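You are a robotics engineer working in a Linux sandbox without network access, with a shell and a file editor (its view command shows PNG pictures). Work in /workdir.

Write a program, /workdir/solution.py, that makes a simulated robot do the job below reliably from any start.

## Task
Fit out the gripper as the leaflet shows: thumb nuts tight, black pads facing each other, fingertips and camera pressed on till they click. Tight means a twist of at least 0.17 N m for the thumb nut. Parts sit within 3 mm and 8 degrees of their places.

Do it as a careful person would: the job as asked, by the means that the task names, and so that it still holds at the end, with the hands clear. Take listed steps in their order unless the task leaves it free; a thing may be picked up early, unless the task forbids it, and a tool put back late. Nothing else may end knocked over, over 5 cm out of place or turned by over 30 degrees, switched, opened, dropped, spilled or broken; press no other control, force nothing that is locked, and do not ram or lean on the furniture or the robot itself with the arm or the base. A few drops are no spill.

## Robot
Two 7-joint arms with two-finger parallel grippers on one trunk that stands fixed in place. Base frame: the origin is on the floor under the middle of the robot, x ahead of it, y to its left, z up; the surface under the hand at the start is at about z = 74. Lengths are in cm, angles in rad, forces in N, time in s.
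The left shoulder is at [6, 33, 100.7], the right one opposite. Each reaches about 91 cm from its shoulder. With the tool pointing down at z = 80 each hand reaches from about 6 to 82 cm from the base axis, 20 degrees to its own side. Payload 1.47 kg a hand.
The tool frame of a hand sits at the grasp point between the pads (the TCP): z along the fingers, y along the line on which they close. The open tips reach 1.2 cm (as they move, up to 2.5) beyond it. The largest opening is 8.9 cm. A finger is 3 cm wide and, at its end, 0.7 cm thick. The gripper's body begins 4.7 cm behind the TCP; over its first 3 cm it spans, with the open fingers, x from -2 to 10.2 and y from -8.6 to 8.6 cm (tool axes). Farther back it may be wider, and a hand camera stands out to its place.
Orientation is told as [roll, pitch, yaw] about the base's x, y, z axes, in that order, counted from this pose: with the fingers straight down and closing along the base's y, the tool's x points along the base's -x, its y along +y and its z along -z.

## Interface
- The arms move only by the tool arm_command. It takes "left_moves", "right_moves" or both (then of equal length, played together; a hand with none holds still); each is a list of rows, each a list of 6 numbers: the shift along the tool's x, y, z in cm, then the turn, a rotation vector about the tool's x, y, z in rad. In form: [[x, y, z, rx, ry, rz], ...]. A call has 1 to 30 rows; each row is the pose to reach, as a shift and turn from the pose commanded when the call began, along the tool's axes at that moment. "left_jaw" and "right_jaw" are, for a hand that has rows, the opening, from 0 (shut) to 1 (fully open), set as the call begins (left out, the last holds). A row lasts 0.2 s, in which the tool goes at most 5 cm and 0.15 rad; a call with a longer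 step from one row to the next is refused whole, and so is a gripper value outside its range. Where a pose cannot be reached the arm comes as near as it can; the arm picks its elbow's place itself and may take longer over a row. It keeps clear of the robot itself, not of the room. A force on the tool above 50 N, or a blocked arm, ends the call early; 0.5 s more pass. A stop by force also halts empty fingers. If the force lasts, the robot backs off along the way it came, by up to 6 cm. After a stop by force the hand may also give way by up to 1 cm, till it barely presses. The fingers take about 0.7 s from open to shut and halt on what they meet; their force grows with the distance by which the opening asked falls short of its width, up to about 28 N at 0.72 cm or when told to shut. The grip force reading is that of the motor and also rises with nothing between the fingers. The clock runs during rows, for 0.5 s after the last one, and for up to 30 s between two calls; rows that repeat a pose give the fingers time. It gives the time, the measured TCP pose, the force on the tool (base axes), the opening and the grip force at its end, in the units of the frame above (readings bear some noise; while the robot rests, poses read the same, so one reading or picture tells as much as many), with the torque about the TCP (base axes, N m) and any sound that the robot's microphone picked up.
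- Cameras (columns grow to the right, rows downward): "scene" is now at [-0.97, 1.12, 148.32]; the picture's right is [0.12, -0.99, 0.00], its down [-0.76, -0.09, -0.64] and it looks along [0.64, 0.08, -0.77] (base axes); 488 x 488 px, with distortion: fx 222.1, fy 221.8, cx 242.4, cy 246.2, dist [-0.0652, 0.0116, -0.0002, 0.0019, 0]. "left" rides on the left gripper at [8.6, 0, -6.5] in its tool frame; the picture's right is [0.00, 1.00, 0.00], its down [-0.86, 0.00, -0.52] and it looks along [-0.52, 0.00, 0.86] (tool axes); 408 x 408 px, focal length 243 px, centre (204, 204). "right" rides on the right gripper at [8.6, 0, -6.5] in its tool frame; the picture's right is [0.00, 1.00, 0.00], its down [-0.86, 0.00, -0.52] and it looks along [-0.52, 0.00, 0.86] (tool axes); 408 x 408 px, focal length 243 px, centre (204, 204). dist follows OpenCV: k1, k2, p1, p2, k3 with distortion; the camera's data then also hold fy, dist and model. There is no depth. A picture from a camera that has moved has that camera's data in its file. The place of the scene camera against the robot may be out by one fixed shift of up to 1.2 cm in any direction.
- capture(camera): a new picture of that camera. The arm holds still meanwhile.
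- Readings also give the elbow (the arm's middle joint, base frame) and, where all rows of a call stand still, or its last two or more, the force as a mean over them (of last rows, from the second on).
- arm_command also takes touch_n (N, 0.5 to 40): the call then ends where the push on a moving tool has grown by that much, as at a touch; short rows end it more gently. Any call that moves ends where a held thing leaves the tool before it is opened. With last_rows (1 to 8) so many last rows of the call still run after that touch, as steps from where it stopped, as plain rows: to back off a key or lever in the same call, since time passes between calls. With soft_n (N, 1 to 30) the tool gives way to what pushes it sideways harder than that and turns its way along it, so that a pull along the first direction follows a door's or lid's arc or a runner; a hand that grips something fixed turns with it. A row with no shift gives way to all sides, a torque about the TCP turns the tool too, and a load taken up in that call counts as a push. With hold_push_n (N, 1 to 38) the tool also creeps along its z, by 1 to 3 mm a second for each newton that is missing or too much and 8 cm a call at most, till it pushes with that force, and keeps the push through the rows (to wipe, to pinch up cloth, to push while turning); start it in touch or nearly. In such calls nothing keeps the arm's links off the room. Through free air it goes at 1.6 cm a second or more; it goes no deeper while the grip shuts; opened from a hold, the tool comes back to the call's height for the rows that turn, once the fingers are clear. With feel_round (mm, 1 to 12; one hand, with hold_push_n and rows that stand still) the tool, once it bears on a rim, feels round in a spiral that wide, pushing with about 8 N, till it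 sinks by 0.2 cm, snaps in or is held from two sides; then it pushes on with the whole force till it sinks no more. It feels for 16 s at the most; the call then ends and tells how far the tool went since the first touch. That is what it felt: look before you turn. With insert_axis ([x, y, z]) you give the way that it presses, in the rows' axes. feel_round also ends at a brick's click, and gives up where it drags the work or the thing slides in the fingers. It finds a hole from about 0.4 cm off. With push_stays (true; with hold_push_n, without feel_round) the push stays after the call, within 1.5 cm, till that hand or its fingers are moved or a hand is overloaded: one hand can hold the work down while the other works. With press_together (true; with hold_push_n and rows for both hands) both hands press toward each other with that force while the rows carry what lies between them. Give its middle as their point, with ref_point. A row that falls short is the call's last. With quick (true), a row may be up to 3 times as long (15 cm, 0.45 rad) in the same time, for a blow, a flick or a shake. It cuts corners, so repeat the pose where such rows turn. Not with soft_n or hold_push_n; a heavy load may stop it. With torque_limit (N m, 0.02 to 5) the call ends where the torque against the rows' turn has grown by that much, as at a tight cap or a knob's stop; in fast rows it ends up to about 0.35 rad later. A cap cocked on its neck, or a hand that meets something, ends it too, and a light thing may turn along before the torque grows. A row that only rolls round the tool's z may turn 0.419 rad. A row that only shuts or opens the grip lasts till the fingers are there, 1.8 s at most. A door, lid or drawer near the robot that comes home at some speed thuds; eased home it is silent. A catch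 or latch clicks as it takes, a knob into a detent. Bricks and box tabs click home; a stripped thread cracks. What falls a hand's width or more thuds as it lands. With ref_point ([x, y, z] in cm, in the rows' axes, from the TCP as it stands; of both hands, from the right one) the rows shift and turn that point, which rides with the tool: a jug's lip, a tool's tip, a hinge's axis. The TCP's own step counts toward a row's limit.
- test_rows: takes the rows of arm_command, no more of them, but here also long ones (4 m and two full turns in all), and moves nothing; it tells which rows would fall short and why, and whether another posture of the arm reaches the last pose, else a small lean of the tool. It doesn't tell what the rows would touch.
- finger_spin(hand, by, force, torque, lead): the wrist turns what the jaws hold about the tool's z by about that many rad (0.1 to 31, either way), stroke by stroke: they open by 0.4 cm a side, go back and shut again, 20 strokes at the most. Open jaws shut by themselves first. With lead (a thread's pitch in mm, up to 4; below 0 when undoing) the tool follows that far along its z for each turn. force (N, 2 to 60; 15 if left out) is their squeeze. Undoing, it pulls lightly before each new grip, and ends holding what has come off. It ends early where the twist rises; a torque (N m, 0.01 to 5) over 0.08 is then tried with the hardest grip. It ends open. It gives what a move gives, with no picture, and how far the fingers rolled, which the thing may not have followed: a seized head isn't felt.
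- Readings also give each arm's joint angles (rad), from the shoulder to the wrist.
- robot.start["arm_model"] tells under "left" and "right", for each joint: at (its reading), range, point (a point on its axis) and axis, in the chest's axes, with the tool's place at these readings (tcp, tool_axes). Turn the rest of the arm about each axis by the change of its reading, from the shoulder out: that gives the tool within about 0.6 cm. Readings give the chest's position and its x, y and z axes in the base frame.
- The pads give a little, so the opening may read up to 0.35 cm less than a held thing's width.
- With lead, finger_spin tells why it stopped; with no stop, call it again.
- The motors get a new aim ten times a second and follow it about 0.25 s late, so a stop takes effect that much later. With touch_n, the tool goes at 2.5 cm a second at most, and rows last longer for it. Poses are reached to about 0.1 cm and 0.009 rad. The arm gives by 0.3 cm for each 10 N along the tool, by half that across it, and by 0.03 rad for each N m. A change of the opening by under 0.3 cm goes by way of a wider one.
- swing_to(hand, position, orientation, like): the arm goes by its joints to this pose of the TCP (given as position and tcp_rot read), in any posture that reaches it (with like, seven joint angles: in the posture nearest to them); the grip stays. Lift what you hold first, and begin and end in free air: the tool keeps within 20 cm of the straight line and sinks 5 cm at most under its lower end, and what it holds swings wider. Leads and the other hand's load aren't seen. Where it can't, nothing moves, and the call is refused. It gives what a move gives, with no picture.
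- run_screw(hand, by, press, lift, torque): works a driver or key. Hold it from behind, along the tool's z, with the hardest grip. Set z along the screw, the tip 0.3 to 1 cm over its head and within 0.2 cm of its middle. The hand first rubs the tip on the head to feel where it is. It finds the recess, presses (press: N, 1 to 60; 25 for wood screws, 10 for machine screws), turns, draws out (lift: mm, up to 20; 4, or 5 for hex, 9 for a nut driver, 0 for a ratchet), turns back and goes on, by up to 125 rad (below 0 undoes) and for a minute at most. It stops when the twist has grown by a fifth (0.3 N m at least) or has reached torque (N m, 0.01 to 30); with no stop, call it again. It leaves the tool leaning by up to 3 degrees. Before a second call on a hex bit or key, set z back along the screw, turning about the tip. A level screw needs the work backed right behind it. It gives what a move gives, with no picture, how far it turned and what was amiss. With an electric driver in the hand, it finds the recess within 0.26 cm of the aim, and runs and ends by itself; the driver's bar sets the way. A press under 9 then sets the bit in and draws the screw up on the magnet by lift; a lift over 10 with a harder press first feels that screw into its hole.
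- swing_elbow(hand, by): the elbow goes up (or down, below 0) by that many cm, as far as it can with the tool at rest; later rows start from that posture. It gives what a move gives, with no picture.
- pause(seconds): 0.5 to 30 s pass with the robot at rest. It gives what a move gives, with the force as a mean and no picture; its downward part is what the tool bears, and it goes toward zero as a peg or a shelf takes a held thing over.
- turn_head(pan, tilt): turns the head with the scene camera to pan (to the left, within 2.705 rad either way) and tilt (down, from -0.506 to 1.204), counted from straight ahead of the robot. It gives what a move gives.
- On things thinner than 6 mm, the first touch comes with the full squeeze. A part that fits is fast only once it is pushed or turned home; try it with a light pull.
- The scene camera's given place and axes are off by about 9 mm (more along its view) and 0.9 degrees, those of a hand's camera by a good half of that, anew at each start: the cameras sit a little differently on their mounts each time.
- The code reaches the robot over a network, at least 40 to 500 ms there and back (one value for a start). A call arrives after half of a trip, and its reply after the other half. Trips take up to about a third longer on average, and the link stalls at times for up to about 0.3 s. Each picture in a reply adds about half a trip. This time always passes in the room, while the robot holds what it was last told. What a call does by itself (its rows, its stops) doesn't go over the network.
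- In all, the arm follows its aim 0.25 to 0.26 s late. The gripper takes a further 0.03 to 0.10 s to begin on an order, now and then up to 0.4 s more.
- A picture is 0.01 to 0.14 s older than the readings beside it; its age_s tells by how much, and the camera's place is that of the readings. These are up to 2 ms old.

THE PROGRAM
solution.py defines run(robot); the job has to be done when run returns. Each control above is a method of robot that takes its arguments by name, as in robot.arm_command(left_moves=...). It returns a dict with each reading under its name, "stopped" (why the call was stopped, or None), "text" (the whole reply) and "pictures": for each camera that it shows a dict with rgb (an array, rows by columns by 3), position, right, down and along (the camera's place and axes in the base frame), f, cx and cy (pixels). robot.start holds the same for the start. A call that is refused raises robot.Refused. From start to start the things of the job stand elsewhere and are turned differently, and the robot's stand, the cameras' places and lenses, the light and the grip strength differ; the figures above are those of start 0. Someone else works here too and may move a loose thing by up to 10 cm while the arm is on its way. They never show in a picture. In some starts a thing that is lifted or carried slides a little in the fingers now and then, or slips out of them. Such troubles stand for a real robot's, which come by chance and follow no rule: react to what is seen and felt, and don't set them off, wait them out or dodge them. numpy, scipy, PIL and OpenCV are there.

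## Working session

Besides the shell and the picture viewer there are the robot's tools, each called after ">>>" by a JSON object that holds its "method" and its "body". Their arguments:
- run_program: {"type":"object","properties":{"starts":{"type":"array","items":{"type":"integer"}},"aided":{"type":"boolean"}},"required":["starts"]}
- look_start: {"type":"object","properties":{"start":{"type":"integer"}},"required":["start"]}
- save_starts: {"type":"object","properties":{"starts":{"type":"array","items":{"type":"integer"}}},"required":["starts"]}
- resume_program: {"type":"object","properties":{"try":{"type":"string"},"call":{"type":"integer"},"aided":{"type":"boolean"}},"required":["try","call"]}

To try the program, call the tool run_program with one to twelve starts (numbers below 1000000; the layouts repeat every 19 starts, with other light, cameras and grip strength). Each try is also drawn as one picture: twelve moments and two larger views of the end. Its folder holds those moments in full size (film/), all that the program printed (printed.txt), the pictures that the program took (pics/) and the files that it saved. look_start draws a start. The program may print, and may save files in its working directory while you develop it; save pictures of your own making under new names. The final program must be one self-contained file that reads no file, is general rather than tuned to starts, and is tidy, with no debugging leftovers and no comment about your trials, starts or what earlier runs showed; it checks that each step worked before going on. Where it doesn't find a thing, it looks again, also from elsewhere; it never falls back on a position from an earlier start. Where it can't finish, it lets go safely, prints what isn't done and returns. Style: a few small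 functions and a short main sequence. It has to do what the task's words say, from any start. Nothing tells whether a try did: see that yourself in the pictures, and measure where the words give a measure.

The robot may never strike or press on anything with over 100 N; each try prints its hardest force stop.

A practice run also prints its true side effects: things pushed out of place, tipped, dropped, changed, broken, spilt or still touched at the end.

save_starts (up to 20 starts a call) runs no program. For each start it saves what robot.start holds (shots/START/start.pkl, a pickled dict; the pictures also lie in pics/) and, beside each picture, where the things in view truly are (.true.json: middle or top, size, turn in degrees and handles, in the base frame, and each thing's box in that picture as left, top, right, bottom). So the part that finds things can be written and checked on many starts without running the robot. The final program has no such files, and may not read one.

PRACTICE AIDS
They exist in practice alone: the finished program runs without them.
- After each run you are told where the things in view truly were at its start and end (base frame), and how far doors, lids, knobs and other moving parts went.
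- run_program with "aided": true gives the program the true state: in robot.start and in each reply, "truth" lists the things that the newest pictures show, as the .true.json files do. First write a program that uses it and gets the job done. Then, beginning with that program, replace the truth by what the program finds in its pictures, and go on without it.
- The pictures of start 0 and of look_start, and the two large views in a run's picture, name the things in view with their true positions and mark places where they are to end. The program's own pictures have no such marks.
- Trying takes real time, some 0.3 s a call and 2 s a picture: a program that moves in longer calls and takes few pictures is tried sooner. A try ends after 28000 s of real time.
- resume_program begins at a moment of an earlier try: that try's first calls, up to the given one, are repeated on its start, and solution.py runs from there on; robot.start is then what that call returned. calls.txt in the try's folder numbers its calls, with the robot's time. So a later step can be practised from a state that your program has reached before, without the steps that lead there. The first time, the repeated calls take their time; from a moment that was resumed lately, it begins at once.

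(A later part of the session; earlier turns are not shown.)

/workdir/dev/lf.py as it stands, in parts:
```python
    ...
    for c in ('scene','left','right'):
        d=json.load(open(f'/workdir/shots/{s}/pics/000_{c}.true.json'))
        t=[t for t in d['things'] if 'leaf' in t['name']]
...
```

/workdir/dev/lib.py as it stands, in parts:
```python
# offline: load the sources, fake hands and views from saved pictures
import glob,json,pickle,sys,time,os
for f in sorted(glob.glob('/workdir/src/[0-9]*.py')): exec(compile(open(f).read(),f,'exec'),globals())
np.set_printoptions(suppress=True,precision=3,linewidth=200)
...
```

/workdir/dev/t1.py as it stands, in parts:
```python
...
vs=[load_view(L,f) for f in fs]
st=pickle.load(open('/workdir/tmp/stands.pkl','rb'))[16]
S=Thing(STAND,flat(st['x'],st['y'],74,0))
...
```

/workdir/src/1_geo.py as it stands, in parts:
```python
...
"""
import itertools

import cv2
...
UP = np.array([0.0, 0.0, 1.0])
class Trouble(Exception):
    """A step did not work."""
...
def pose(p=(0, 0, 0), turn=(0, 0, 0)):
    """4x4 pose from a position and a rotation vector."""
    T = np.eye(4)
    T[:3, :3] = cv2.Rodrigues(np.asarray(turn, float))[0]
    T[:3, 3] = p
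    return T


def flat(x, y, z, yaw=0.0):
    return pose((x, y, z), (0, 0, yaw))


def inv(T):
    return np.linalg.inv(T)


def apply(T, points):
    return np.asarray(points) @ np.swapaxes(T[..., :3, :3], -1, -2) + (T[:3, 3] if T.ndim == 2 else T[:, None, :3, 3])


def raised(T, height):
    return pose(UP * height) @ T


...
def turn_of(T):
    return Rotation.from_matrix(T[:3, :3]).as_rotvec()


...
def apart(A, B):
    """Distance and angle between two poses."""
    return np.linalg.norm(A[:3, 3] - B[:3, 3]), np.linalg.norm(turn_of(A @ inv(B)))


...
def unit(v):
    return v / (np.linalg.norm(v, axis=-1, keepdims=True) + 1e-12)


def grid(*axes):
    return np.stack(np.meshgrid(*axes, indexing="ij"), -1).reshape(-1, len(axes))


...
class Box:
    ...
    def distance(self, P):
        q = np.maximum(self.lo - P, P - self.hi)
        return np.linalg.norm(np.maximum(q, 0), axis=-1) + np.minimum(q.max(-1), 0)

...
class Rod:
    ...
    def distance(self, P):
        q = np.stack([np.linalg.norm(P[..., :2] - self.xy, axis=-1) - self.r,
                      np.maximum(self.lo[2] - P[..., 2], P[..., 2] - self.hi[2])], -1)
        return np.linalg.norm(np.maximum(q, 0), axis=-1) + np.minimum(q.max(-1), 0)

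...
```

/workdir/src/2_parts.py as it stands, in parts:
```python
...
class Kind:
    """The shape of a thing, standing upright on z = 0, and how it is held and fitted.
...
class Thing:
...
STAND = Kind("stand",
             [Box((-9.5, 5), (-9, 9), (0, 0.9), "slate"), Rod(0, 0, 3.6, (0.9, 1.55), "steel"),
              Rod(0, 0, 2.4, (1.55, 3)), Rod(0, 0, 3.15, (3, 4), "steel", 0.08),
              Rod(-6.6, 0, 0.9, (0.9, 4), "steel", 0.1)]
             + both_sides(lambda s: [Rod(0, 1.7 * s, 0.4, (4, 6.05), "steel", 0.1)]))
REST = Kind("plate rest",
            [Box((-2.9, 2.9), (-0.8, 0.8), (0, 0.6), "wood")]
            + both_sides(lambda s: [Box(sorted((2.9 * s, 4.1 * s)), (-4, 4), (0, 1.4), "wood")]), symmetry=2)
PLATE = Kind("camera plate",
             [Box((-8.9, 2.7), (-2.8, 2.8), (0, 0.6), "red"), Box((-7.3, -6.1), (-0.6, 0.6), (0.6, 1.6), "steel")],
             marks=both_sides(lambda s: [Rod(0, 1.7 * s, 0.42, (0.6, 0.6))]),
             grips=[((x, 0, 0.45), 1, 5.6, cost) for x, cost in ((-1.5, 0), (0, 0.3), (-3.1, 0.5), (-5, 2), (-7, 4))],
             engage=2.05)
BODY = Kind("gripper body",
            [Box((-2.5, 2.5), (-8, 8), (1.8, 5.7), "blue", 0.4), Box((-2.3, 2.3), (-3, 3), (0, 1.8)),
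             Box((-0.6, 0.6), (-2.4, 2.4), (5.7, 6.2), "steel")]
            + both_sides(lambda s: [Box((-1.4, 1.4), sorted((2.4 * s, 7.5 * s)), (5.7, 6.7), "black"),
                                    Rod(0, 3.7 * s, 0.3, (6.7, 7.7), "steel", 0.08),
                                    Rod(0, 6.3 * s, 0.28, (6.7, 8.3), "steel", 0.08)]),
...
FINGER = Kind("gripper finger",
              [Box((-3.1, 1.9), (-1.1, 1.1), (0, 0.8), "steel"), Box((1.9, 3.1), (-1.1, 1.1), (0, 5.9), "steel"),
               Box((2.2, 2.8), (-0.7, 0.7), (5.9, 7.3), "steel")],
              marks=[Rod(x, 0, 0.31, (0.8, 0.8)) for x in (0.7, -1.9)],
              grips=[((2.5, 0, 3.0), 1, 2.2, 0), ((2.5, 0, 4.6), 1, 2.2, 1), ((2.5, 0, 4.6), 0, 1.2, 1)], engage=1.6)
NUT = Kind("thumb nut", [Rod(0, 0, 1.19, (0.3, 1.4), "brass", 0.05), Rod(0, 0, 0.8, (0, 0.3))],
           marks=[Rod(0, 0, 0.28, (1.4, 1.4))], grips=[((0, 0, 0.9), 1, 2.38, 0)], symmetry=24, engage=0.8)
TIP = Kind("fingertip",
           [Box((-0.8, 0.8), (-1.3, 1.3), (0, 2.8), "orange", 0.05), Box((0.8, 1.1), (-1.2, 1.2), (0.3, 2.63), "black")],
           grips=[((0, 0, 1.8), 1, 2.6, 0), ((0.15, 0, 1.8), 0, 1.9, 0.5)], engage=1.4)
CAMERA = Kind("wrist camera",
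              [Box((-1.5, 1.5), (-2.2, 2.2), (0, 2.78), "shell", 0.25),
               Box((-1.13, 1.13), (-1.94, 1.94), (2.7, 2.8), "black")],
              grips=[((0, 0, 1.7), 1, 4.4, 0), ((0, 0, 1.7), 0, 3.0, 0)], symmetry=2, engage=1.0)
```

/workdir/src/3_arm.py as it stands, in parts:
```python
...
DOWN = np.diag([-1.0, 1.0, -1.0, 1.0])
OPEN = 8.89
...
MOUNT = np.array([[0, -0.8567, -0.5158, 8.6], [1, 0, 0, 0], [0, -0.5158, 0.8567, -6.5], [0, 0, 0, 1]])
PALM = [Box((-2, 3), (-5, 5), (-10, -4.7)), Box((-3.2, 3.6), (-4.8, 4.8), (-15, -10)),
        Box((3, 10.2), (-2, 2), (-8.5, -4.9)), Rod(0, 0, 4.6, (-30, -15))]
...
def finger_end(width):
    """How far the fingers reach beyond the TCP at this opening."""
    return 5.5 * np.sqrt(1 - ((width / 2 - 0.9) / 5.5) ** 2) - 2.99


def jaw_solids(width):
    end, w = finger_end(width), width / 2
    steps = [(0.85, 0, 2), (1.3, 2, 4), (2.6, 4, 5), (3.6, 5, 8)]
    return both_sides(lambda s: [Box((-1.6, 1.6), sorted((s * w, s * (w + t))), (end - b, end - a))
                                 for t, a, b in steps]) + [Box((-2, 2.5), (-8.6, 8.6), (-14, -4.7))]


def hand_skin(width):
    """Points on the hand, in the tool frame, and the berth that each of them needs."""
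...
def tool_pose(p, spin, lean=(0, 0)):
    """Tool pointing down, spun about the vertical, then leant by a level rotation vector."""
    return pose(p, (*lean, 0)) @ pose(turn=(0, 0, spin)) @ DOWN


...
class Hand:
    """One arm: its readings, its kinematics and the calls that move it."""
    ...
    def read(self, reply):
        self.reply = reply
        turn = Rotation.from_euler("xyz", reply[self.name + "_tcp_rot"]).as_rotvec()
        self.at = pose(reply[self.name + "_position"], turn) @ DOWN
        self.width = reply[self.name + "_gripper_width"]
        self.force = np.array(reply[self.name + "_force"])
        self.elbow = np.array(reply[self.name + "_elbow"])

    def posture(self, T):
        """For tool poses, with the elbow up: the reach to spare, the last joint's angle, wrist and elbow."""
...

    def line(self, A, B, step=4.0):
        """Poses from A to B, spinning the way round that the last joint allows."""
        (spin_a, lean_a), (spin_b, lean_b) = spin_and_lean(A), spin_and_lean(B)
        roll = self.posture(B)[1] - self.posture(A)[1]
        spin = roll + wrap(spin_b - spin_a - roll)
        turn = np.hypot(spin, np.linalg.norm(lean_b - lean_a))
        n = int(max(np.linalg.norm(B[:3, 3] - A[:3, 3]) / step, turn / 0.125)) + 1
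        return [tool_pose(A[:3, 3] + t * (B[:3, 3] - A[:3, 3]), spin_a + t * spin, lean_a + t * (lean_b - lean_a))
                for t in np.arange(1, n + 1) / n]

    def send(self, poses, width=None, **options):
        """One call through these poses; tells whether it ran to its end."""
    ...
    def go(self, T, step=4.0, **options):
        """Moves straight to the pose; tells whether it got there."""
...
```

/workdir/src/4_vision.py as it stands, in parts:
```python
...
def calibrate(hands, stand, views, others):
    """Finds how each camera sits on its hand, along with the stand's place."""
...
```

View /workdir/tmp/a.png

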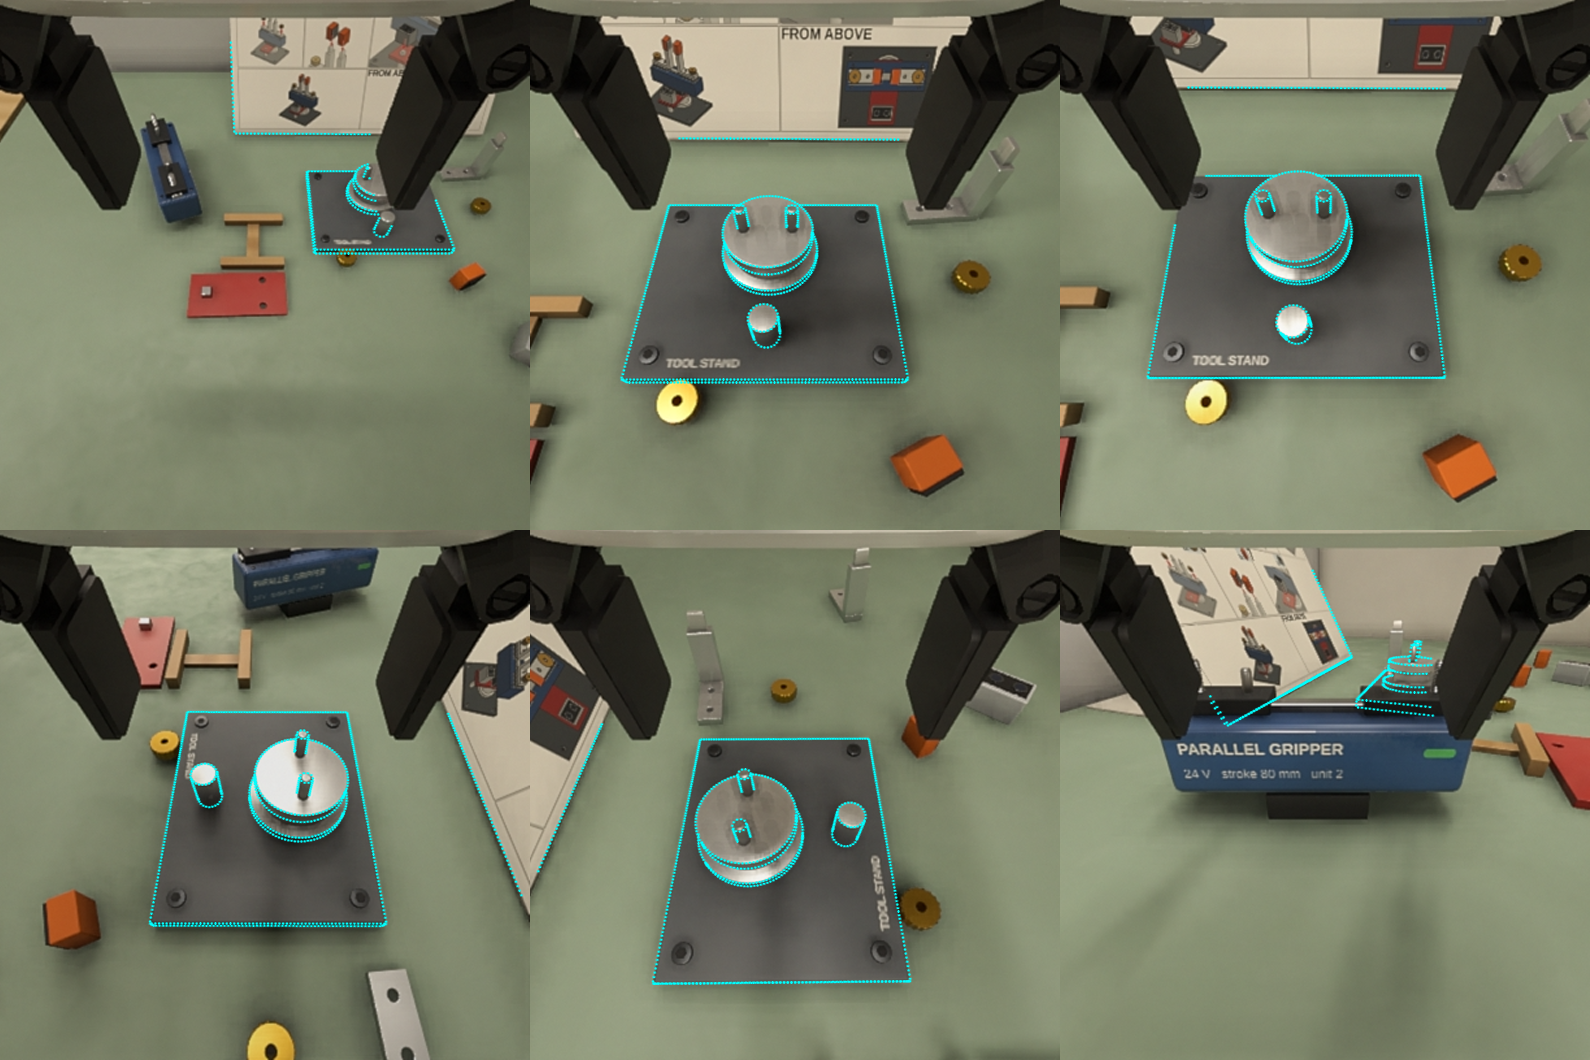

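```bash
cd /workdir/src && python3 - <<'EOF'
s=open('2_parts.py').read()
s=s.replace('''REST = Kind(''','''LEAFLET = Kind("leaflet", [Box((0, 0.3), (-21, 21), (0.6, 30.3), "paper"), Box((0.3, 12), (-20.5, 20.5), (8, 30))])
WALL = Kind("wall", [Box((-150, 150), (-20, 0), (-80, 120))])
REST = Kind(''')
open('2_parts.py','w').write(s)
EOF
cat > 6_plan.py <<'EOF'
# ---------------------------------------------------------------- planning

HAND = Kind("other hand", PALM + jaw_solids(OPEN))
BACK_OFF = 6.5
Plan = collections.namedtuple("Plan", "cost hand start grasp width opening goal")


def clearance(world, hand, poses, width, things, load=None):
    """For each tool pose, the room left round the hand, the arm and the load (points in the tool frame)."""
    poses = np.asarray(poses)
    skin, berth = hand_skin(width)
    if load is not None:
        skin, berth = np.vstack([skin, load]), np.r_[berth, np.zeros(len(load))]
    wrist, elbow = hand.posture(poses)[2:]
    P = np.concatenate([apply(poses, skin), np.linspace(wrist, elbow, 4, axis=1)], 1)
    berth = np.r_[berth, [7.0] * 4]
    room = np.minimum(P[..., 2] - world.table - berth, 3)
    for thing in list(things) + [Thing(HAND, h.at) for h in world.hands if h is not hand]:
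        Q = apply(inv(thing.T), P.reshape(-1, 3)).reshape(P.shape)
        near = thing.kind.bounds.distance(Q) - berth < room
        if near.any():
            gap = np.min([s.distance(Q[near]) for s in thing.kind.solids], 0)
            room[near] = np.minimum(room[near], gap - np.broadcast_to(berth, near.shape)[near])
    return room.min(1)


def grasps(kind):
    """Tool poses in the thing's frame, with the width between the pads and a cost."""
    found = []
    for middle, axis, width, cost in kind.grips:
        for sign, angle in itertools.product((-1, 1), np.radians(np.arange(-180, 180, 10))):
            y = sign * np.eye(3)[axis]
            z = pose(turn=y * angle)[:3, :3] @ -UP
            for depth, aside in itertools.product((1.5, 1.1, 0.7, 0.25), (0, -0.7, 0.7)):
                G = np.eye(4)
                G[:3, :3] = np.c_[np.cross(y, z), y, z]
                G[:3, 3] = middle - G[:3, :3] @ [aside, 0, finger_end(width) - depth]
                found.append((G, width, cost + abs(aside) + 1.2 * (1.5 - depth)))
    return map(np.array, zip(*found))


def backed(T, distances):
    return [T @ pose((0, 0, -d)) for d in distances]


def room_to_grip(world, hand, thing, place, grasp, width, opening):
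    """The room for gripping, or letting go of, the thing at this place, and for lifting or lowering it."""
    others, T = world.others(thing), place @ grasp
    way_in = backed(T, (0, 1.5, 3, 4.5, BACK_OFF))
    way_up = [raised(T, h) for h in (0, 1.5, 3.2)]
    if not np.isfinite(hand.strain(np.array(way_in + way_up))).all():
        return -1.0
    return min(clearance(world, hand, way_in, opening, others + [Thing(thing.kind, place)]).min() + 0.1,
               clearance(world, hand, way_up, width, others).min() + 0.1)


def plan_move(world, thing, goals, start=None, limit=np.inf):
    """The hand and grasp that take the thing to one of the goals at the least cost, or None."""
    G, widths, costs = thing.kind.grasps
    ends = [(thing.T if start is None else start) @ thing.kind.twins, np.asarray(goals)]
    ranked = []
    for hand in world.hands:
        strains = [end_strain(world, hand, places[:, None] @ G, widths) for places in ends]
        total = costs + strains[0].min(0) + 1.5 * strains[1].min(0) + (hand is not world.busy)
        ranked += [(total[i], i, hand, [s[:, i] for s in strains]) for i in np.flatnonzero(np.isfinite(total))]
    best = None
    for bound, i, hand, strains in sorted(ranked, key=lambda r: r[:2])[:400]:
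        if bound > (best.cost - 0.3 if best else limit):
            break
        for slack in (1.8, 0.9):
            cost, chosen = costs[i] + (hand is not world.busy) + 1.5 * (slack < 1), []
            for places, strain, weight in zip(ends, strains, (1, 1.5)):
                for k in np.argsort(strain)[:min(8, np.isfinite(strain).sum())]:
                    room = room_to_grip(world, hand, thing, places[k], G[i], widths[i], widths[i] + slack)
                    if room > 0.1:
                        cost += weight * strain[k]
                        chosen.append(places[k])
                        break
                else:
                    break
            if len(chosen) == 2:
                if not best or cost < best.cost:
                    best = Plan(cost, hand, chosen[0], G[i], widths[i], widths[i] + slack, chosen[1])
                break
    return best


def end_strain(world, hand, T, widths):
    """The strain of tool poses, infinite where a finger would dig into the table."""
    lowest = (T[..., 2, 3] + finger_end(widths) * T[..., 2, 2] - 1.55 * np.abs(T[..., 2, 0])
              - (widths / 2 + 0.9) * np.abs(T[..., 2, 1]))
    return np.where(lowest > world.table + 0.06, hand.strain(T), np.inf)


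def route(world, hand, B, width):
    """Via poses on which the hand and its load get to B without touching anything."""
    A, things = hand.aim, world.others(hand.held)
    load = apply(inv(hand.hold), hand.held.kind.skin) if hand.held else None
    room_a, room_b = clearance(world, hand, [A, B], width, things, load)

    def free(a, b):
        poses = np.array(hand.line(a, b, 1.5, 0.08))
        spare, roll = hand.posture(poses)[:2]
        from_a, from_b = (np.linalg.norm(poses[:, :3, 3] - T[:3, 3], axis=1) for T in (A, B))
        need = np.minimum(np.minimum(room_a + 0.1 * from_a, room_b + 0.1 * from_b) - 0.15, 1.2)
        return (spare.min() > 0.3 and np.abs(roll).max() < 2.95
                and (clearance(world, hand, poses, width, things, load) > need).all())

    def stations(T):
        inward = unit((hand.shoulder - T[:3, 3]) * [1, 1, 0])
        for rise, pull in itertools.product((0, 3, 6, 10, 14, 19, 25), (0, 7, 15, 25)):
            via = pose(UP * rise + inward * pull) @ T
            if via is T or free(T, via):
                yield via

    if free(A, B):
        return [B]
    pairs = itertools.product(stations(A), stations(B))
    for a, b in sorted(pairs, key=lambda p: apart(A, p[0])[0] + apart(*p)[0] + apart(p[1], B)[0])[:250]:
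        if free(a, b):
            return [T for T, end in ((a, A), (b, B)) if apart(T, end)[0] > 0.1] + [B]
    raise Trouble(f"the {hand.name} hand has no free way")


def viewpoints(world, hand, point, distance, width=OPEN):
    """Tool poses from which the camera looks at the point, and the cost of each."""
    poses = []
    for spin, pitch in grid(np.radians(np.arange(-180, 180, 15)), np.linspace(-0.6, 0.4, 6)):
        T = pose(turn=UP * spin) @ pose(turn=(0, pitch, 0)) @ DOWN
        T[:3, 3] = point - apply(T @ MOUNT, (0, 0, distance))
        poses.append(T)
    poses = np.array(poses)
    cost = hand.strain(poses)
    poses, cost = poses[np.isfinite(cost)], cost[np.isfinite(cost)]
    free = clearance(world, hand, poses, width, world.things) > 1.3 if len(poses) else []
    return poses[free], cost[free]


EOF
python3 - <<'EOF'
s=open('/workdir/src/1_geo.py').read()
s=s.replace("import itertools\n","import collections\nimport functools\nimport itertools\n")
open('/workdir/src/1_geo.py','w').write(s)
s=open('/workdir/src/3_arm.py').read()
s=s.replace("def line(self, A, B, step=4.0):","def line(self, A, B, step=4.0, turn_step=0.125):").replace("turn / 0.125","turn / turn_step")
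open('/workdir/src/3_arm.py','w').write(s)
s=open('/workdir/src/6_plan.py').read()
s=s.replace("def grasps(kind):","@functools.lru_cache(None)\ndef grasps(kind):").replace("return map(np.array, zip(*found))","return [np.array(column) for column in zip(*found)]").replace("thing.kind.grasps","grasps(thing.kind)").replace("if via is T or free(T, via):","if rise + pull == 0 or free(T, via):")
open('/workdir/src/6_plan.py','w').write(s)
EOF
cat > 7_job.py <<'EOF'
# ---------------------------------------------------------------- the job

class World:
    def __init__(self, robot):
        self.robot, self.table = robot, 74.0
        self.hands = [Hand(robot, "left"), Hand(robot, "right")]
        self.things, self.busy = [], None

    def others(self, thing):
        return [t for t in self.things if t is not thing]

    def all(self, kind, fixed):
        return [t for t in self.things if t.kind is kind and t.fixed == fixed]


def travel(world, hand, T, width=None):
    """Takes the hand to the pose, after parking the other one."""
    if world.busy not in (None, hand):
        park(world, world.busy)
    world.busy = hand
    for via in route(world, hand, T, hand.width if width is None else max(width, hand.width)):
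        if not hand.go(via, 2.5 if hand.held else 4.0, width=width):
            raise Trouble(f"the {hand.name} hand was stopped on its way")


def park(world, hand):
    world.busy = None
    travel(world, hand, tool_pose((34, 30 * hand.side, 102), 0))
    world.busy = None


def look(world, hand, point, distance, along, width=OPEN):
    """Takes a picture of the point, looking as nearly as it can along the given direction."""
    poses, cost = viewpoints(world, hand, np.asarray(point, float), distance, width)
    if not len(poses):
        raise Trouble("no place to look from")
    sight = (poses @ MOUNT)[:, :3, 2]
    travel(world, hand, poses[np.argmin(0.1 * cost + np.arccos(np.clip(sight @ unit(along), -1, 1)))], width)
    return hand.capture()


def sight(bearing, dip):
    return np.array([np.cos(bearing) * np.cos(dip), np.sin(bearing) * np.cos(dip), -np.sin(dip)])


def bearing_to(hand, point):
    return np.arctan2(*(point - hand.shoulder)[1::-1])


def survey(world, stand):
    """Pictures of the stand from many sides, and of the table round it."""
    views = []
    for hand in world.hands:
        for x, y in ((52, 24), (74, 28)):
            point = np.array([x, stand.T[1, 3] * 0.5 + y * hand.side, world.table])
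            views.append(look(world, hand, point, 36, sight(0, 1.05)))
        ahead = bearing_to(hand, stand.middle)
        for turn, dip in ((1.3, 1.1), (0.4, 0.65), (-0.3, 1.3), (-1.2, 0.9)):
            views.append(look(world, hand, stand.middle, 25, sight(ahead + turn * hand.side, dip)))
        point = np.array([48, stand.T[1, 3], world.table])
        views.append(look(world, hand, point, 34, sight(-0.6 * hand.side, 1.1)))
    return views


EOF
cat > ../dev/aid.py <<'EOF'
# ---- dev only
import pickle, base64, time as _time
np.set_printoptions(suppress=True,precision=3,linewidth=200)
KINDS={k.name:k for k in (STAND,LEAFLET,WALL,REST,PLATE,BODY,FINGER,NUT,TIP,CAMERA)}
def from_truth(t):
    k=KINDS.get(t['name']); c=np.array(t['centre']); yaw=np.radians(t['yaw'])
    if k is None: return None
    yaw+={PLATE:np.pi/2,BODY:np.pi/2,REST:np.pi/2,FINGER:np.pi,TIP:np.pi,CAMERA:np.pi/2,NUT:0}[k]
    T=flat(*c,yaw)@pose(-k.middle)
    if t['tilt']==0 and abs(t['foot_top_z'][0]-74)<.15: T[2,3]=74
    return Thing(k,T)
def show(T): return f"{T[:3,3]} {turn_of(T)}"
def dump(world,tag):
    st=dict(table=world.table,busy=world.busy and world.busy.name,things=[(t.kind.name,t.T,t.fixed,{k:v for k,v in t.__dict__.items() if k not in('kind','T','fixed','views')}) for t in world.things],
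      hands=[dict(mount=h.mount,offsets=h.offsets,aim=h.aim,at=h.at,width=h.width,hold=h.hold,held=world.things.index(h.held) if h.held else None) for h in world.hands],call=CALLS[0])
    pickle.dump(st,open(f'state_{tag}.pkl','wb')); print('== state',tag,'call',CALLS[0])
def restore(robot,st):
    w=World(robot); w.table=st['table']; w.things=[]
    for n,T,f,extra in st['things']:
        t=Thing(KINDS[n],T,f); t.__dict__.update(extra); w.things.append(t)
    for h,s in zip(w.hands,st['hands']):
        h.mount,h.offsets,h.aim,h.hold=s['mount'],s['offsets'],s['aim'],s['hold']; h.held=None if s['held'] is None else w.things[s['held']]
        if h.name==st['busy']: w.busy=h
    CALLS[0]=st['call']
    return w
CALLS=[0]; TRUTH={}
class Spy:
    def __init__(s,robot): s.r=robot; s.start=robot.start; s.Refused=robot.Refused; s.verbose=False
    def __getattr__(s,n):
        f=getattr(s.r,n)
        def g(**k):
            r=f(**k); CALLS[0]+=1
            if 'truth' in r: TRUTH['last']=r['truth']
            extra=[l for l in r['text'].split('\n') if not l.startswith(('time','left_','right_','chest','head pan','taken','truth')) and l.strip()]
            if n!='swing_elbow' and (r['stopped'] or extra): print(f'   [{CALLS[0]} {n}]',r['stopped'] or '',' | '.join(extra)[:330])
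            return r
        return g
_capture=Hand.capture
VIEWLOG=[]
def capture(self):
    v=_capture(self); v.call=CALLS[0]
    VIEWLOG.append(dict(call=v.call,hand=self.name,width=self.width,at=self.at,aim=self.aim)); pickle.dump(VIEWLOG,open('views.pkl','wb'))
    return v
Hand.capture=capture
EOF
cat > ../dev/e4.py <<'EOF'
STANDS=__STANDS__
def run(robot):
    robot=Spy(robot); w=World(robot); truth=robot.start['truth']
    body=[t for t in truth if t['name']=='camera plate'][0]['centre']
    key=min(STANDS,key=lambda k:np.linalg.norm(np.array(k[:2])-body[:2])+.05*abs(k[2]-[t for t in truth if t['name']=='camera plate'][0]['yaw']))
    sx,sy=STANDS[key]; print(key,body,[t for t in truth if 'leaf' in t['name']])
    stand=Thing(STAND,flat(sx,sy,74),True)
    w.things=[stand,Thing(LEAFLET,pose((81,sy,74),(0,.524,0)),True),Thing(WALL,flat(0,sy-59,74),True)]+[x for x in map(from_truth,truth) if x]
    t=_time.time(); views=survey(w,stand); print('survey',_time.time()-t,robot.start['time'],w.busy.reply['time'])
    print('cal',calibrate(w.hands,stand,views,w.things),show(stand.T))
    for h in w.hands: print(show(inv(MOUNT)@h.mount),np.median(h.offsets,0),np.std(h.offsets,0))
    w.table=stand.T[2,3]
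    for t in w.things[3:]:
        T0=t.T; q=fit(t,views,[.5,.5,.5,.2,.2,.2] if t.kind is PLATE else [.5,.5,.02,.001,.001,.1],w.things); print(t.kind.name,round(q,2),show(t.T@inv(T0)@pose(T0[:3,3])@pose(-T0[:3,3]))[-25:],t.T[:3,3]-T0[:3,3])
    pickle.dump(truth,open('truth.pkl','wb'))
    w.busy.send([w.busy.aim]); dump(w,'survey')
EOF
cat > ../dev/build.py <<'EOF'
import sys,glob,pickle,json,base64
src=''.join(open(f).read() for f in sorted(glob.glob('/workdir/src/[0-9]*.py')))
if len(sys.argv)>1:
    src+=open('/workdir/dev/aid.py').read()+open('/workdir/dev/'+sys.argv[1]).read()
    if '__STANDS__' in src:
        st=pickle.load(open('/workdir/tmp/stands.pkl','rb')); d={}
        for s in range(19):
            t=[t for t in json.load(open(f'/workdir/shots/{s}/pics/000_scene.true.json'))['things'] if t['name']=='camera plate']
            t=t or [t for t in json.load(open(f'/workdir/shots/{s}/pics/000_left.true.json'))['things'] if t['name']=='camera plate']
            t=t[0]; d[(t['centre'][0],t['centre'][1],t['yaw'],s)]=(round(float(st[s]['x']),1),round(float(st[s]['y']),1))
        src=src.replace('__STANDS__',repr(d))
    if len(sys.argv)>2:
        b=open(sys.argv[2],'rb').read(); src=src.replace('__STATE__','pickle.loads(base64.b64decode(%r))'%base64.b64encode(b)); print('call',pickle.loads(b)['call'])
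else: src=src.rstrip()+'\n'
compile(src,'s','exec'); open('/workdir/solution.py','w').write(src)
EOF
cd /workdir && python3 dev/build.py e4.py && wc -l solution.py
```

```text
789 solution.py
```

>>> {"method": "run_program", "body": {"starts": [16], "aided": true}}

```text
start 16: the program crashed; ended at 39 s after 29 calls; force stops 0; side effects: none; picture: runs/008_start16/film.png
truly, at the start (base frame, cm): camera plate middle [51.1, 20.2, 74.8], turned -178.0 degrees; gripper body middle [68.9, 30.3, 78.1], turned -160.0 degrees; gripper finger middle [71.6, -13.0, 77.6], turned 95.0 degrees; gripper finger middle [57.3, -29.8, 77.6], turned -76.0 degrees; thumb nut middle [56.0, 6.6, 74.7], turned 111.0 degrees; fingertip middle [46.8, -24.1, 75.4], turned 157.0 degrees; thumb nut middle [64.7, -13.5, 74.7], turned -42.0 degrees; fingertip middle [52.9, -7.4, 75.4], turned 24.0 degrees; wrist camera middle [44.7, -12.2, 75.4], turned -38.0 degrees; plate rest middle [58.8, 18.5, 74.7], turned -90.0 degrees
truly, at the end (base frame, cm): camera plate middle [51.1, 20.2, 74.8], turned -178.0 degrees; gripper body middle [68.9, 30.3, 78.1], turned -160.0 degrees; gripper finger middle [71.6, -13.0, 77.6], turned 95.0 degrees; gripper finger middle [57.3, -29.8, 77.6], turned -76.0 degrees; thumb nut middle [56.0, 6.6, 74.7], turned 111.0 degrees; fingertip middle [46.8, -24.1, 75.4], turned 157.0 degrees; thumb nut middle [64.7, -13.5, 74.7], turned -42.0 degrees; fingertip middle [52.9, -7.4, 75.4], turned 24.0 degrees; wrist camera middle [44.7, -12.2, 75.4], turned -38.0 degrees; plate rest middle [58.8, 18.5, 74.7], turned -90.0 degrees
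turn about the tool's z of: [2.094, -4.712]
   [15 arm_command]  left joints allow a turn about the tool's z of: [3.665, -3.142]
   [16 arm_command]  left joints allow a turn about the tool's z of: [5.061, -1.571]
   [18 arm_command]  left joints allow a turn about the tool's z of: [5.585, -1.047]
   [19 arm_command]  left joints allow a turn about the tool's z of: [5.585, -1.047]
   [21 arm_command]  left joints allow a turn about the tool's z of: [5.061, -1.571]
   [22 arm_command]  left joints allow a turn about the tool's z of: [5.061, -1.571]
   [24 arm_command]  left joints allow a turn about the tool's z of: [3.491, -3.316]
   [25 arm_command]  left joints allow a turn about the tool's z of: [1.92, -4.189]
   [26 arm_command]  left joints allow a turn about the tool's z of: [0.524, -5.411]
   [27 arm_command]  left joints allow a turn about the tool's z of: [0.349, -5.76]
   [28 arm_command]  left joints allow a turn about the tool's z of: [0.349, -5.76]
Traceback (most recent call last):
  File "solution.py", line 782, in run
    t=_time.time(); views=survey(w,stand); print('survey',_time.time()-t,robot.start['time'],w.busy.reply['time'])
                          ~~~~~~^^^^^^^^^
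  File "solution.py", line 721, in survey
    views.append(look(world, hand, point, 36, sight(0, 1.05)))
                 ~~~~^^^^^^^^^^^^^^^^^^^^^^^^^^^^^^^^^^^^^^^^
  File "solution.py", line 703, in look
    travel(world, hand, poses[np.argmin(0.1 * cost + np.arccos(np.clip(sight @ unit(along), -1, 1)))], width)
    ~~~~~~^^^^^^^^^^^^^^^^^^^^^^^^^^^^^^^^^^^^^^^^^^^^^^^^^^^^^^^^^^^^^^^^^^^^^^^^^^^^^^^^^^^^^^^^^^^^^^^^^^^
  File "solution.py", line 684, in travel
    park(world, world.busy)
    ~~~~^^^^^^^^^^^^^^^^^^^
  File "solution.py", line 693, in park
    travel(world, hand, tool_pose((34, 30 * hand.side, 102), 0))
    ~~~~~~^^^^^^^^^^^^^^^^^^^^^^^^^^^^^^^^^^^^^^^^^^^^^^^^^^^^^^
  File "solution.py", line 686, in travel
    for via in route(world, hand, T, hand.width if width is None else max(width, hand.width)):
               ~~~~~^^^^^^^^^^^^^^^^^^^^^^^^^^^^^^^^^^^^^^^^^^^^^^^^^^^^^^^^^^^^^^^^^^^^^^^^^
  File "solution.py", line 649, in route
    raise Trouble(f"the {hand.name} hand has no free way")
<run_path>.Trouble: the left hand has no free way
```

```bash
cd /workdir/dev && sed -i "s/'taken','truth'))/'taken','truth','left joints','right joints'))/" aid.py && cat >> lib.py <<'EOF'
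class Kin(FakeRobot):
    """kinematic stand-in"""
    class Refused(Exception): pass
    def __init__(s,start):
        super().__init__(start); s.state={k:v for k,v in s.start.items() if k not in('pictures','arm_model')}; s.h={n:Hand(s,n) for n in('left','right')}; s.T={n:h.at for n,h in s.h.items()}; s.rows=0; s.calls=0
    def arm_command(s,**k):
        s.calls+=1
        for n in s.T:
            if n+'_moves' in k:
                r=k[n+'_moves'][-1]; s.rows+=len(k[n+'_moves']); s.T[n]=T=s.T[n]@pose(r[:3],r[3:])
                s.state[n+'_position']=T[:3,3]; s.state[n+'_tcp_rot']=Rotation.from_matrix((T@DOWN)[:3,:3]).as_euler('xyz'); s.state[n+'_elbow']=s.h[n].posture(T)[3]
            if n+'_jaw' in k: s.state[n+'_gripper_width']=k[n+'_jaw']*OPEN
        s.state.update(text='',stopped=None); return dict(s.state)
    def swing_elbow(s,**k): return dict(s.state)
    def capture(s,camera):
        C=s.T[camera]@MOUNT
        return dict(pictures={camera:dict(position=C[:3,3],right=C[:3,0],down=C[:3,1],along=C[:3,2],f=243,cx=204,cy=204,rgb=np.full((408,408,3),100,np.uint8))})
_aid=open('/workdir/dev/aid.py').read(); exec(_aid[:_aid.index('CALLS=[0]')]); CALLS=[0]
STANDS=pickle.load(open('/workdir/tmp/stands.pkl','rb'))
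def truth_of(s):
    out=[]
    for c in ('scene','left','right'):
        for t in json.load(open(f'/workdir/shots/{s}/pics/000_{c}.true.json'))['things']:
            if not any(t['name']==o['name'] and t['centre']==o['centre'] for o in out): out.append(t)
    return out
def kin_world(s):
    w=World(Kin(s)); sx,sy=STANDS[s]['x'],STANDS[s]['y']
    w.things=[Thing(STAND,flat(sx,sy,74),True),Thing(LEAFLET,pose((81,sy,74),(0,.524,0)),True),Thing(WALL,flat(0,sy-59,74),True)]+[x for x in map(from_truth,truth_of(s)) if x]
    return w
EOF
cd ../src && python3 - <<'EOF'
s=open('7_job.py').read()
s=s.replace('''    views = []
    for hand in world.hands:
''','''    views = []
    park(world, world.hands[1])
    for hand in world.hands:
''')
open('7_job.py','w').write(s)
EOF
cd ../dev; cat > t2.py <<'EOF'
from lib import *
for s in range(19):
    w=kin_world(s); t=time.time()
    try:
        vs=survey(w,w.things[0]); print(s,len(w.things),w.robot.calls,w.robot.rows,round(time.time()-t,1),[ (int(np.degrees(np.arctan2(v.camera[1,2],v.camera[0,2]))),int(np.degrees(np.arcsin(-v.camera[2,2])))) for v in vs])
    except Trouble as e: print(s,e,show(w.busy.at))
EOF
python3 t2.py
```

```text
0 the right hand has no free way [ 42.94 -17.24 104.76] [0.    3.142 0.   ]
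1 the right hand has no free way [ 36.5  -14.2  110.24] [0.    3.142 0.   ]
2 the right hand has no free way [ 42.16 -19.12 107.57] [0.    3.142 0.   ]
3 the right hand has no free way [ 46.3  -27.48 101.83] [0.    3.142 0.002]
4 the right hand has no free way [ 44.12 -13.99 101.28] [0.    3.142 0.   ]
5 the right hand has no free way [ 44.43 -12.94 102.5 ] [0.    3.142 0.   ]
6 the right hand has no free way [ 42.38 -18.65 103.47] [0.    3.142 0.   ]
7 the right hand has no free way [ 42.   -19.37 104.17] [0.    3.142 0.   ]
8 the right hand has no free way [ 37.43 -11.54 109.43] [0.    3.142 0.   ]
9 the right hand has no free way [ 42.85 -17.48 106.79] [0.   3.14 0.  ]
10 the right hand has no free way [ 45.06 -25.25 101.07] [0.    3.142 0.   ]
11 the right hand has no free way [ 43.46 -15.92 102.38] [0.    3.142 0.   ]
12 the right hand has no free way [ 41.79 -19.91 101.11] [0.    3.142 0.   ]
13 the right hand has no free way [ 41.74 -19.94 101.91] [0.    3.142 0.   ]
14 the right hand has no free way [ 44.51 -21.9  101.04] [0.    3.142 0.   ]
15 the right hand has no free way [ 47.85 -23.74 100.38] [0.    3.142 0.   ]
16 the right hand has no free way [ 41.67 -20.16 105.25] [0.   3.14 0.  ]
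17 the right hand has no free way [ 44.43 -12.97 105.42] [0.    3.142 0.   ]
18 the right hand has no free way [ 41.22 -21.02 108.26] [0.    3.142 0.   ]
```

```bash
cd /workdir/src && python3 - <<'EOF'
s=open('3_arm.py').read()
s=s.replace('''        self.elbow = np.array(reply[self.name + "_elbow"])
''','''        self.elbow = np.array(reply[self.name + "_elbow"])
        self.roll = self.side * reply[self.name + "_joint angles"][6]
''')
s=s.replace("roll = self.posture(B)[1] - self.posture(A)[1]","roll = self.posture(B)[1] - (self.roll if A is self.aim else self.posture(A)[1])")
open('3_arm.py','w').write(s)
s=open('6_plan.py').read()
s=s.replace("np.abs(roll).max() < 2.95","np.abs(roll).max() < max(2.95, abs(roll[0]) + 0.01)")
open('6_plan.py','w').write(s)
s=open('7_job.py').read()
s=s.replace('''    travel(world, hand, tool_pose((34, 30 * hand.side, 102), 0))
''','''    travel(world, hand, tool_pose((34, 31 * hand.side, 102), np.pi + np.clip(hand.roll, -2.2, 2.2)))
''')
open('7_job.py','w').write(s)
s=open('../dev/lib.py').read()
s=s.replace("s.state[n+'_elbow']=s.h[n].posture(T)[3]","s.state[n+'_elbow']=s.h[n].posture(T)[3]; s.state[n+'_joint angles']=[0]*6+[s.h[n].posture(T)[1]*s.h[n].side]")
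open('../dev/lib.py','w').write(s)
EOF
cd ../dev; python3 t2.py
```

```text
0 13 45 282 1.8 [(14, 58), (-29, 58), (59, 58), (0, 36), (-74, 70), (-89, 58), (-44, 58), (0, 58), (-15, 58), (-14, 47), (14, 36), (-179, 81), (89, 47), (14, 58)]
1 13 44 287 2.0 [(14, 58), (-29, 58), (60, 58), (0, 36), (-59, 70), (-89, 58), (-44, 58), (0, 58), (-15, 58), (-15, 47), (15, 36), (165, 81), (90, 47), (15, 58)]
2 13 42 248 1.5 [(14, 58), (29, 58), (29, 58), (0, 36), (-59, 58), (-89, 47), (-14, 58), (-14, 58), (-15, 58), (-14, 47), (0, 36), (-179, 81), (75, 47), (14, 58)]
3 13 38 209 1.6 [(14, 58), (29, 58), (44, 58), (0, 36), (-75, 58), (-90, 58), (-60, 58), (-15, 58), (-15, 58), (-29, 47), (15, 36), (165, 81), (90, 47), (14, 58)]
4 13 45 292 1.5 [(14, 58), (-29, 58), (59, 58), (0, 36), (-45, 70), (-89, 58), (-44, 58), (0, 58), (-15, 58), (-14, 47), (14, 36), (-179, 81), (90, 47), (29, 58)]
5 13 44 286 1.6 [(14, 58), (-29, 58), (60, 58), (0, 36), (-59, 70), (-90, 58), (-45, 58), (0, 58), (-15, 58), (-15, 47), (15, 36), (165, 81), (90, 47), (14, 58)]
6 13 38 207 1.6 [(14, 58), (29, 58), (44, 58), (0, 36), (-89, 70), (-89, 58), (-59, 58), (-14, 58), (-15, 58), (-30, 47), (14, 36), (150, 81), (89, 47), (14, 58)]
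7 13 44 287 1.8 [(14, 58), (-29, 58), (59, 58), (0, 36), (-59, 70), (-90, 58), (-45, 58), (0, 58), (-15, 58), (-15, 47), (15, 36), (164, 81), (89, 47), (14, 58)]
8 13 40 239 1.4 [(15, 58), (15, 58), (30, 47), (0, 36), (-150, 81), (-89, 47), (-14, 58), (-15, 58), (-15, 58), (-30, 47), (0, 36), (165, 81), (90, 47), (14, 58)]
9 13 42 245 1.6 [(14, 58), (14, 58), (45, 58), (0, 36), (-75, 58), (-90, 58), (-14, 58), (-14, 58), (-15, 58), (-29, 58), (0, 36), (89, 58), (104, 47), (14, 58)]
10 13 42 248 1.6 [(14, 58), (14, 58), (44, 58), (0, 36), (-75, 58), (-105, 58), (-15, 58), (-14, 58), (-15, 58), (-45, 58), (0, 36), (90, 58), (104, 58), (14, 58)]
11 13 44 286 1.6 [(14, 58), (-29, 58), (60, 58), (0, 36), (-59, 70), (-89, 58), (-44, 58), (0, 58), (-15, 58), (-15, 47), (15, 36), (165, 81), (89, 47), (14, 58)]
12 12 38 208 1.3 [(14, 58), (29, 58), (44, 58), (0, 36), (-89, 70), (-89, 58), (-59, 58), (-14, 58), (-15, 58), (-30, 47), (14, 36), (150, 81), (90, 47), (14, 58)]
13 13 45 289 1.6 [(14, 58), (-29, 58), (60, 58), (0, 36), (-59, 70), (-90, 58), (-45, 58), (0, 58), (-15, 58), (-15, 47), (15, 36), (-179, 81), (90, 47), (29, 58)]
14 13 42 245 1.5 [(14, 58), (29, 58), (44, 58), (0, 36), (-75, 58), (-89, 47), (-14, 58), (-14, 58), (-15, 58), (-14, 47), (0, 36), (-179, 81), (75, 47), (14, 58)]
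15 13 44 287 1.4 [(14, 58), (-29, 58), (59, 58), (0, 36), (-59, 70), (-89, 58), (-44, 58), (0, 58), (-15, 58), (-14, 47), (14, 36), (165, 81), (90, 47), (14, 58)]
16 13 42 247 1.7 [(14, 58), (14, 58), (44, 58), (0, 36), (-75, 58), (-105, 58), (-14, 58), (-14, 58), (-15, 58), (-44, 58), (0, 36), (90, 58), (104, 58), (14, 58)]
17 13 44 287 1.5 [(14, 58), (-29, 58), (60, 58), (0, 36), (-60, 70), (-89, 58), (-45, 58), (0, 58), (-15, 58), (-14, 47), (14, 36), (165, 81), (90, 47), (30, 58)]
18 13 42 248 1.6 [(14, 58), (14, 58), (44, 58), (0, 36), (-75, 58), (-105, 58), (-15, 58), (-14, 58), (-15, 58), (-44, 58), (0, 36), (89, 58), (104, 58), (14, 58)]
```

```bash
cd /workdir && python3 dev/build.py e4.py
```

```text
(no output)
```

>>> {"method": "run_program", "body": {"starts": [16,2], "aided": true}}

```text
start 16: the program crashed; ended at 3 s after 1 calls; force stops 0; side effects: none; picture: runs/009_start16/film.png
truly, at the start (base frame, cm): camera plate middle [51.1, 20.2, 74.8], turned -178.0 degrees; gripper body middle [68.9, 30.3, 78.1], turned -160.0 degrees; gripper finger middle [71.6, -13.0, 77.6], turned 95.0 degrees; gripper finger middle [57.3, -29.8, 77.6], turned -76.0 degrees; thumb nut middle [56.0, 6.6, 74.7], turned 111.0 degrees; fingertip middle [46.8, -24.1, 75.4], turned 157.0 degrees; thumb nut middle [64.7, -13.5, 74.7], turned -42.0 degrees; fingertip middle [52.9, -7.4, 75.4], turned 24.0 degrees; wrist camera middle [44.7, -12.2, 75.4], turned -38.0 degrees; plate rest middle [58.8, 18.5, 74.7], turned -90.0 degrees
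truly, at the end (base frame, cm): camera plate middle [51.1, 20.2, 74.8], turned -178.0 degrees; gripper body middle [68.9, 30.3, 78.1], turned -160.0 degrees; gripper finger middle [71.6, -13.0, 77.6], turned 95.0 degrees; gripper finger middle [57.3, -29.8, 77.6], turned -76.0 degrees; thumb nut middle [56.0, 6.6, 74.7], turned 111.0 degrees; fingertip middle [46.8, -24.1, 75.4], turned 157.0 degrees; thumb nut middle [64.7, -13.5, 74.7], turned -42.0 degrees; fingertip middle [52.9, -7.4, 75.4], turned 24.0 degrees; wrist camera middle [44.7, -12.2, 75.4], turned -38.0 degrees; plate rest middle [58.8, 18.5, 74.7], turned -90.0 degrees
(51.1, 20.2, -178.0, 16) [51.1, 20.2, 74.8] []
   [1 arm_command] stopped in row 7 (right hand): the arm was blocked (forearm on something outside); the commanded pose is now the measured one the right forearm leant on something, up to 52 N | hardest press of base, trunk or arm so far: 49 N | stops so far: 1 | stopped in row 7 (right hand): the arm was blocked (forearm on something outside); the commanded pose is now the measured one
Traceback (most recent call last):
  File "solution.py", line 784, in run
    t=_time.time(); views=survey(w,stand); print('survey',_time.time()-t,robot.start['time'],w.busy.reply['time'])
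                          ~~~~~~^^^^^^^^^
  File "solution.py", line 719, in survey
    park(world, world.hands[1])
    ~~~~^^^^^^^^^^^^^^^^^^^^^^^
  File "solution.py", line 694, in park
    travel(world, hand, tool_pose((34, 31 * hand.side, 102), np.pi + np.clip(hand.roll, -2.2, 2.2)))
    ~~~~~~^^^^^^^^^^^^^^^^^^^^^^^^^^^^^^^^^^^^^^^^^^^^^^^^^^^^^^^^^^^^^^^^^^^^^^^^^^^^^^^^^^^^^^^^^^
  File "solution.py", line 689, in travel
    raise Trouble(f"the {hand.name} hand was stopped on its way")
<run_path>.Trouble: the right hand was stopped on its way

start 2: the program crashed; ended at 2 s after 1 calls; force stops 0; side effects: none; picture: runs/009_start2/film.png
truly, at the start (base frame, cm): camera plate middle [72.0, -6.5, 75.5], turned 176.0 degrees; gripper body middle [75.1, 34.7, 78.1], turned 96.0 degrees; gripper finger middle [57.4, 3.2, 77.6], turned 178.0 degrees; gripper finger middle [60.9, -20.0, 77.6], turned 108.0 degrees; thumb nut middle [57.3, 12.5, 74.7], turned -123.0 degrees; fingertip middle [51.4, -2.9, 75.4], turned -170.0 degrees; thumb nut middle [76.2, -15.7, 74.7], turned 12.0 degrees; fingertip middle [76.4, -29.5, 75.4], turned -118.0 degrees; wrist camera middle [44.6, -7.0, 75.4], turned -96.0 degrees; plate rest middle [63.8, 23.5, 74.7], turned -90.0 degrees
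truly, at the end (base frame, cm): camera plate middle [72.0, -6.5, 75.5], turned 176.0 degrees; gripper body middle [75.1, 34.7, 78.1], turned 96.0 degrees; gripper finger middle [57.4, 3.2, 77.6], turned 178.0 degrees; gripper finger middle [60.9, -20.0, 77.6], turned 108.0 degrees; thumb nut middle [57.3, 12.5, 74.7], turned -123.0 degrees; fingertip middle [51.4, -2.9, 75.4], turned -170.0 degrees; thumb nut middle [76.2, -15.7, 74.7], turned 12.0 degrees; fingertip middle [76.4, -29.5, 75.4], turned -118.0 degrees; wrist camera middle [44.6, -7.0, 75.4], turned -96.0 degrees; plate rest middle [63.8, 23.5, 74.7], turned -90.0 degrees
(72.0, -6.5, 176.0, 2) [72.0, -6.5, 75.5] []
   [1 arm_command] stopped in row 5 (right hand): the arm was blocked; the commanded pose is now the measured one the right forearm leant on something, up to 19 N | stops so far: 1 | stopped in row 5 (right hand): the arm was blocked; the commanded pose is now the measured one
Traceback (most recent call last):
  File "solution.py", line 784, in run
    t=_time.time(); views=survey(w,stand); print('survey',_time.time()-t,robot.start['time'],w.busy.reply['time'])
                          ~~~~~~^^^^^^^^^
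  File "solution.py", line 719, in survey
    park(world, world.hands[1])
    ~~~~^^^^^^^^^^^^^^^^^^^^^^^
  File "solution.py", line 694, in park
    travel(world, hand, tool_pose((34, 31 * hand.side, 102), np.pi + np.clip(hand.roll, -2.2, 2.2)))
    ~~~~~~^^^^^^^^^^^^^^^^^^^^^^^^^^^^^^^^^^^^^^^^^^^^^^^^^^^^^^^^^^^^^^^^^^^^^^^^^^^^^^^^^^^^^^^^^^
  File "solution.py", line 689, in travel
    raise Trouble(f"the {hand.name} hand was stopped on its way")
<run_path>.Trouble: the right hand was stopped on its way
```

```bash
cd /workdir && ls runs/009_start16/film | head -20; python3 -c "
import pickle
d=pickle.load(open('/workdir/shots/16/start.pkl','rb')); m=d['arm_model']['right']
print(m if not isinstance(m,dict) else '\n'.join(f'{k}: {v}' for k,v in m.items())); print(d['right_joint angles'],d['right_elbow'])" | cut -c1-1500; python3 -c "
import cv2,glob,numpy as np
fs=sorted(glob.glob('runs/009_start16/film/*'))
ims=[cv2.imread(f) for f in (fs[0],fs[len(fs)//2],fs[-3])]; print([i.shape for i in ims])
cv2.imwrite('tmp/a.png',np.hstack([cv2.resize(i,(520,int(520*i.shape[0]/i.shape[1]))) for i in ims if i.shape==ims[0].shape]))"
```

```text
00_0s.png
01_0s.png
02_0s.png
03_0s.png
04_0s.png
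05_0s.png
06_3s.png
07_3s.png
08_3s.png
09_3s.png
10_3s.png
11_3s.png
at: [1.40569, -0.55868, -0.82275, 2.11813, -0.40369, 1.43658, -2.41868]
range: [[-3.05433, 3.05433], [-2.02458, 2.05949], [-3.05433, 3.05433], [-0.05236, 3.15905], [-3.05433, 3.05433], [-1.65806, 3.10669], [-3.05433, 3.05433]]
point: [[6.0, -33.0, 0.0], [6.0, -33.0, 0.0], [3.45, -48.32, 24.84], [7.74, -45.97, 26.74], [35.93, -25.18, 29.24], [35.93, -25.18, 29.24], [41.65, -20.16, 19.54]]
axis: [[0.0, 0.0, 1.0], [-0.9864, 0.1643, 0.0], [-0.0871, -0.5229, 0.848], [-0.5689, 0.7249, 0.3886], [0.7437, 0.6551, -0.1334], [-0.6611, 0.7503, -0.0009], [0.001, -0.0003, -1.0]]
slides: [False, False, False, False, False, False, False]
tcp: [41.66, -20.16, 4.56]
tool_axes: [[-1.0, 0.0006, -0.001], [0.0006, 1.0, -0.0003], [0.001, -0.0003, -1.0]]
[1.405, -0.559, -0.822, 2.119, -0.403, 1.436, -2.419] [7.88, -46.07, 127.47]
[(400, 640, 3), (400, 640, 3), (400, 640, 3)]
```

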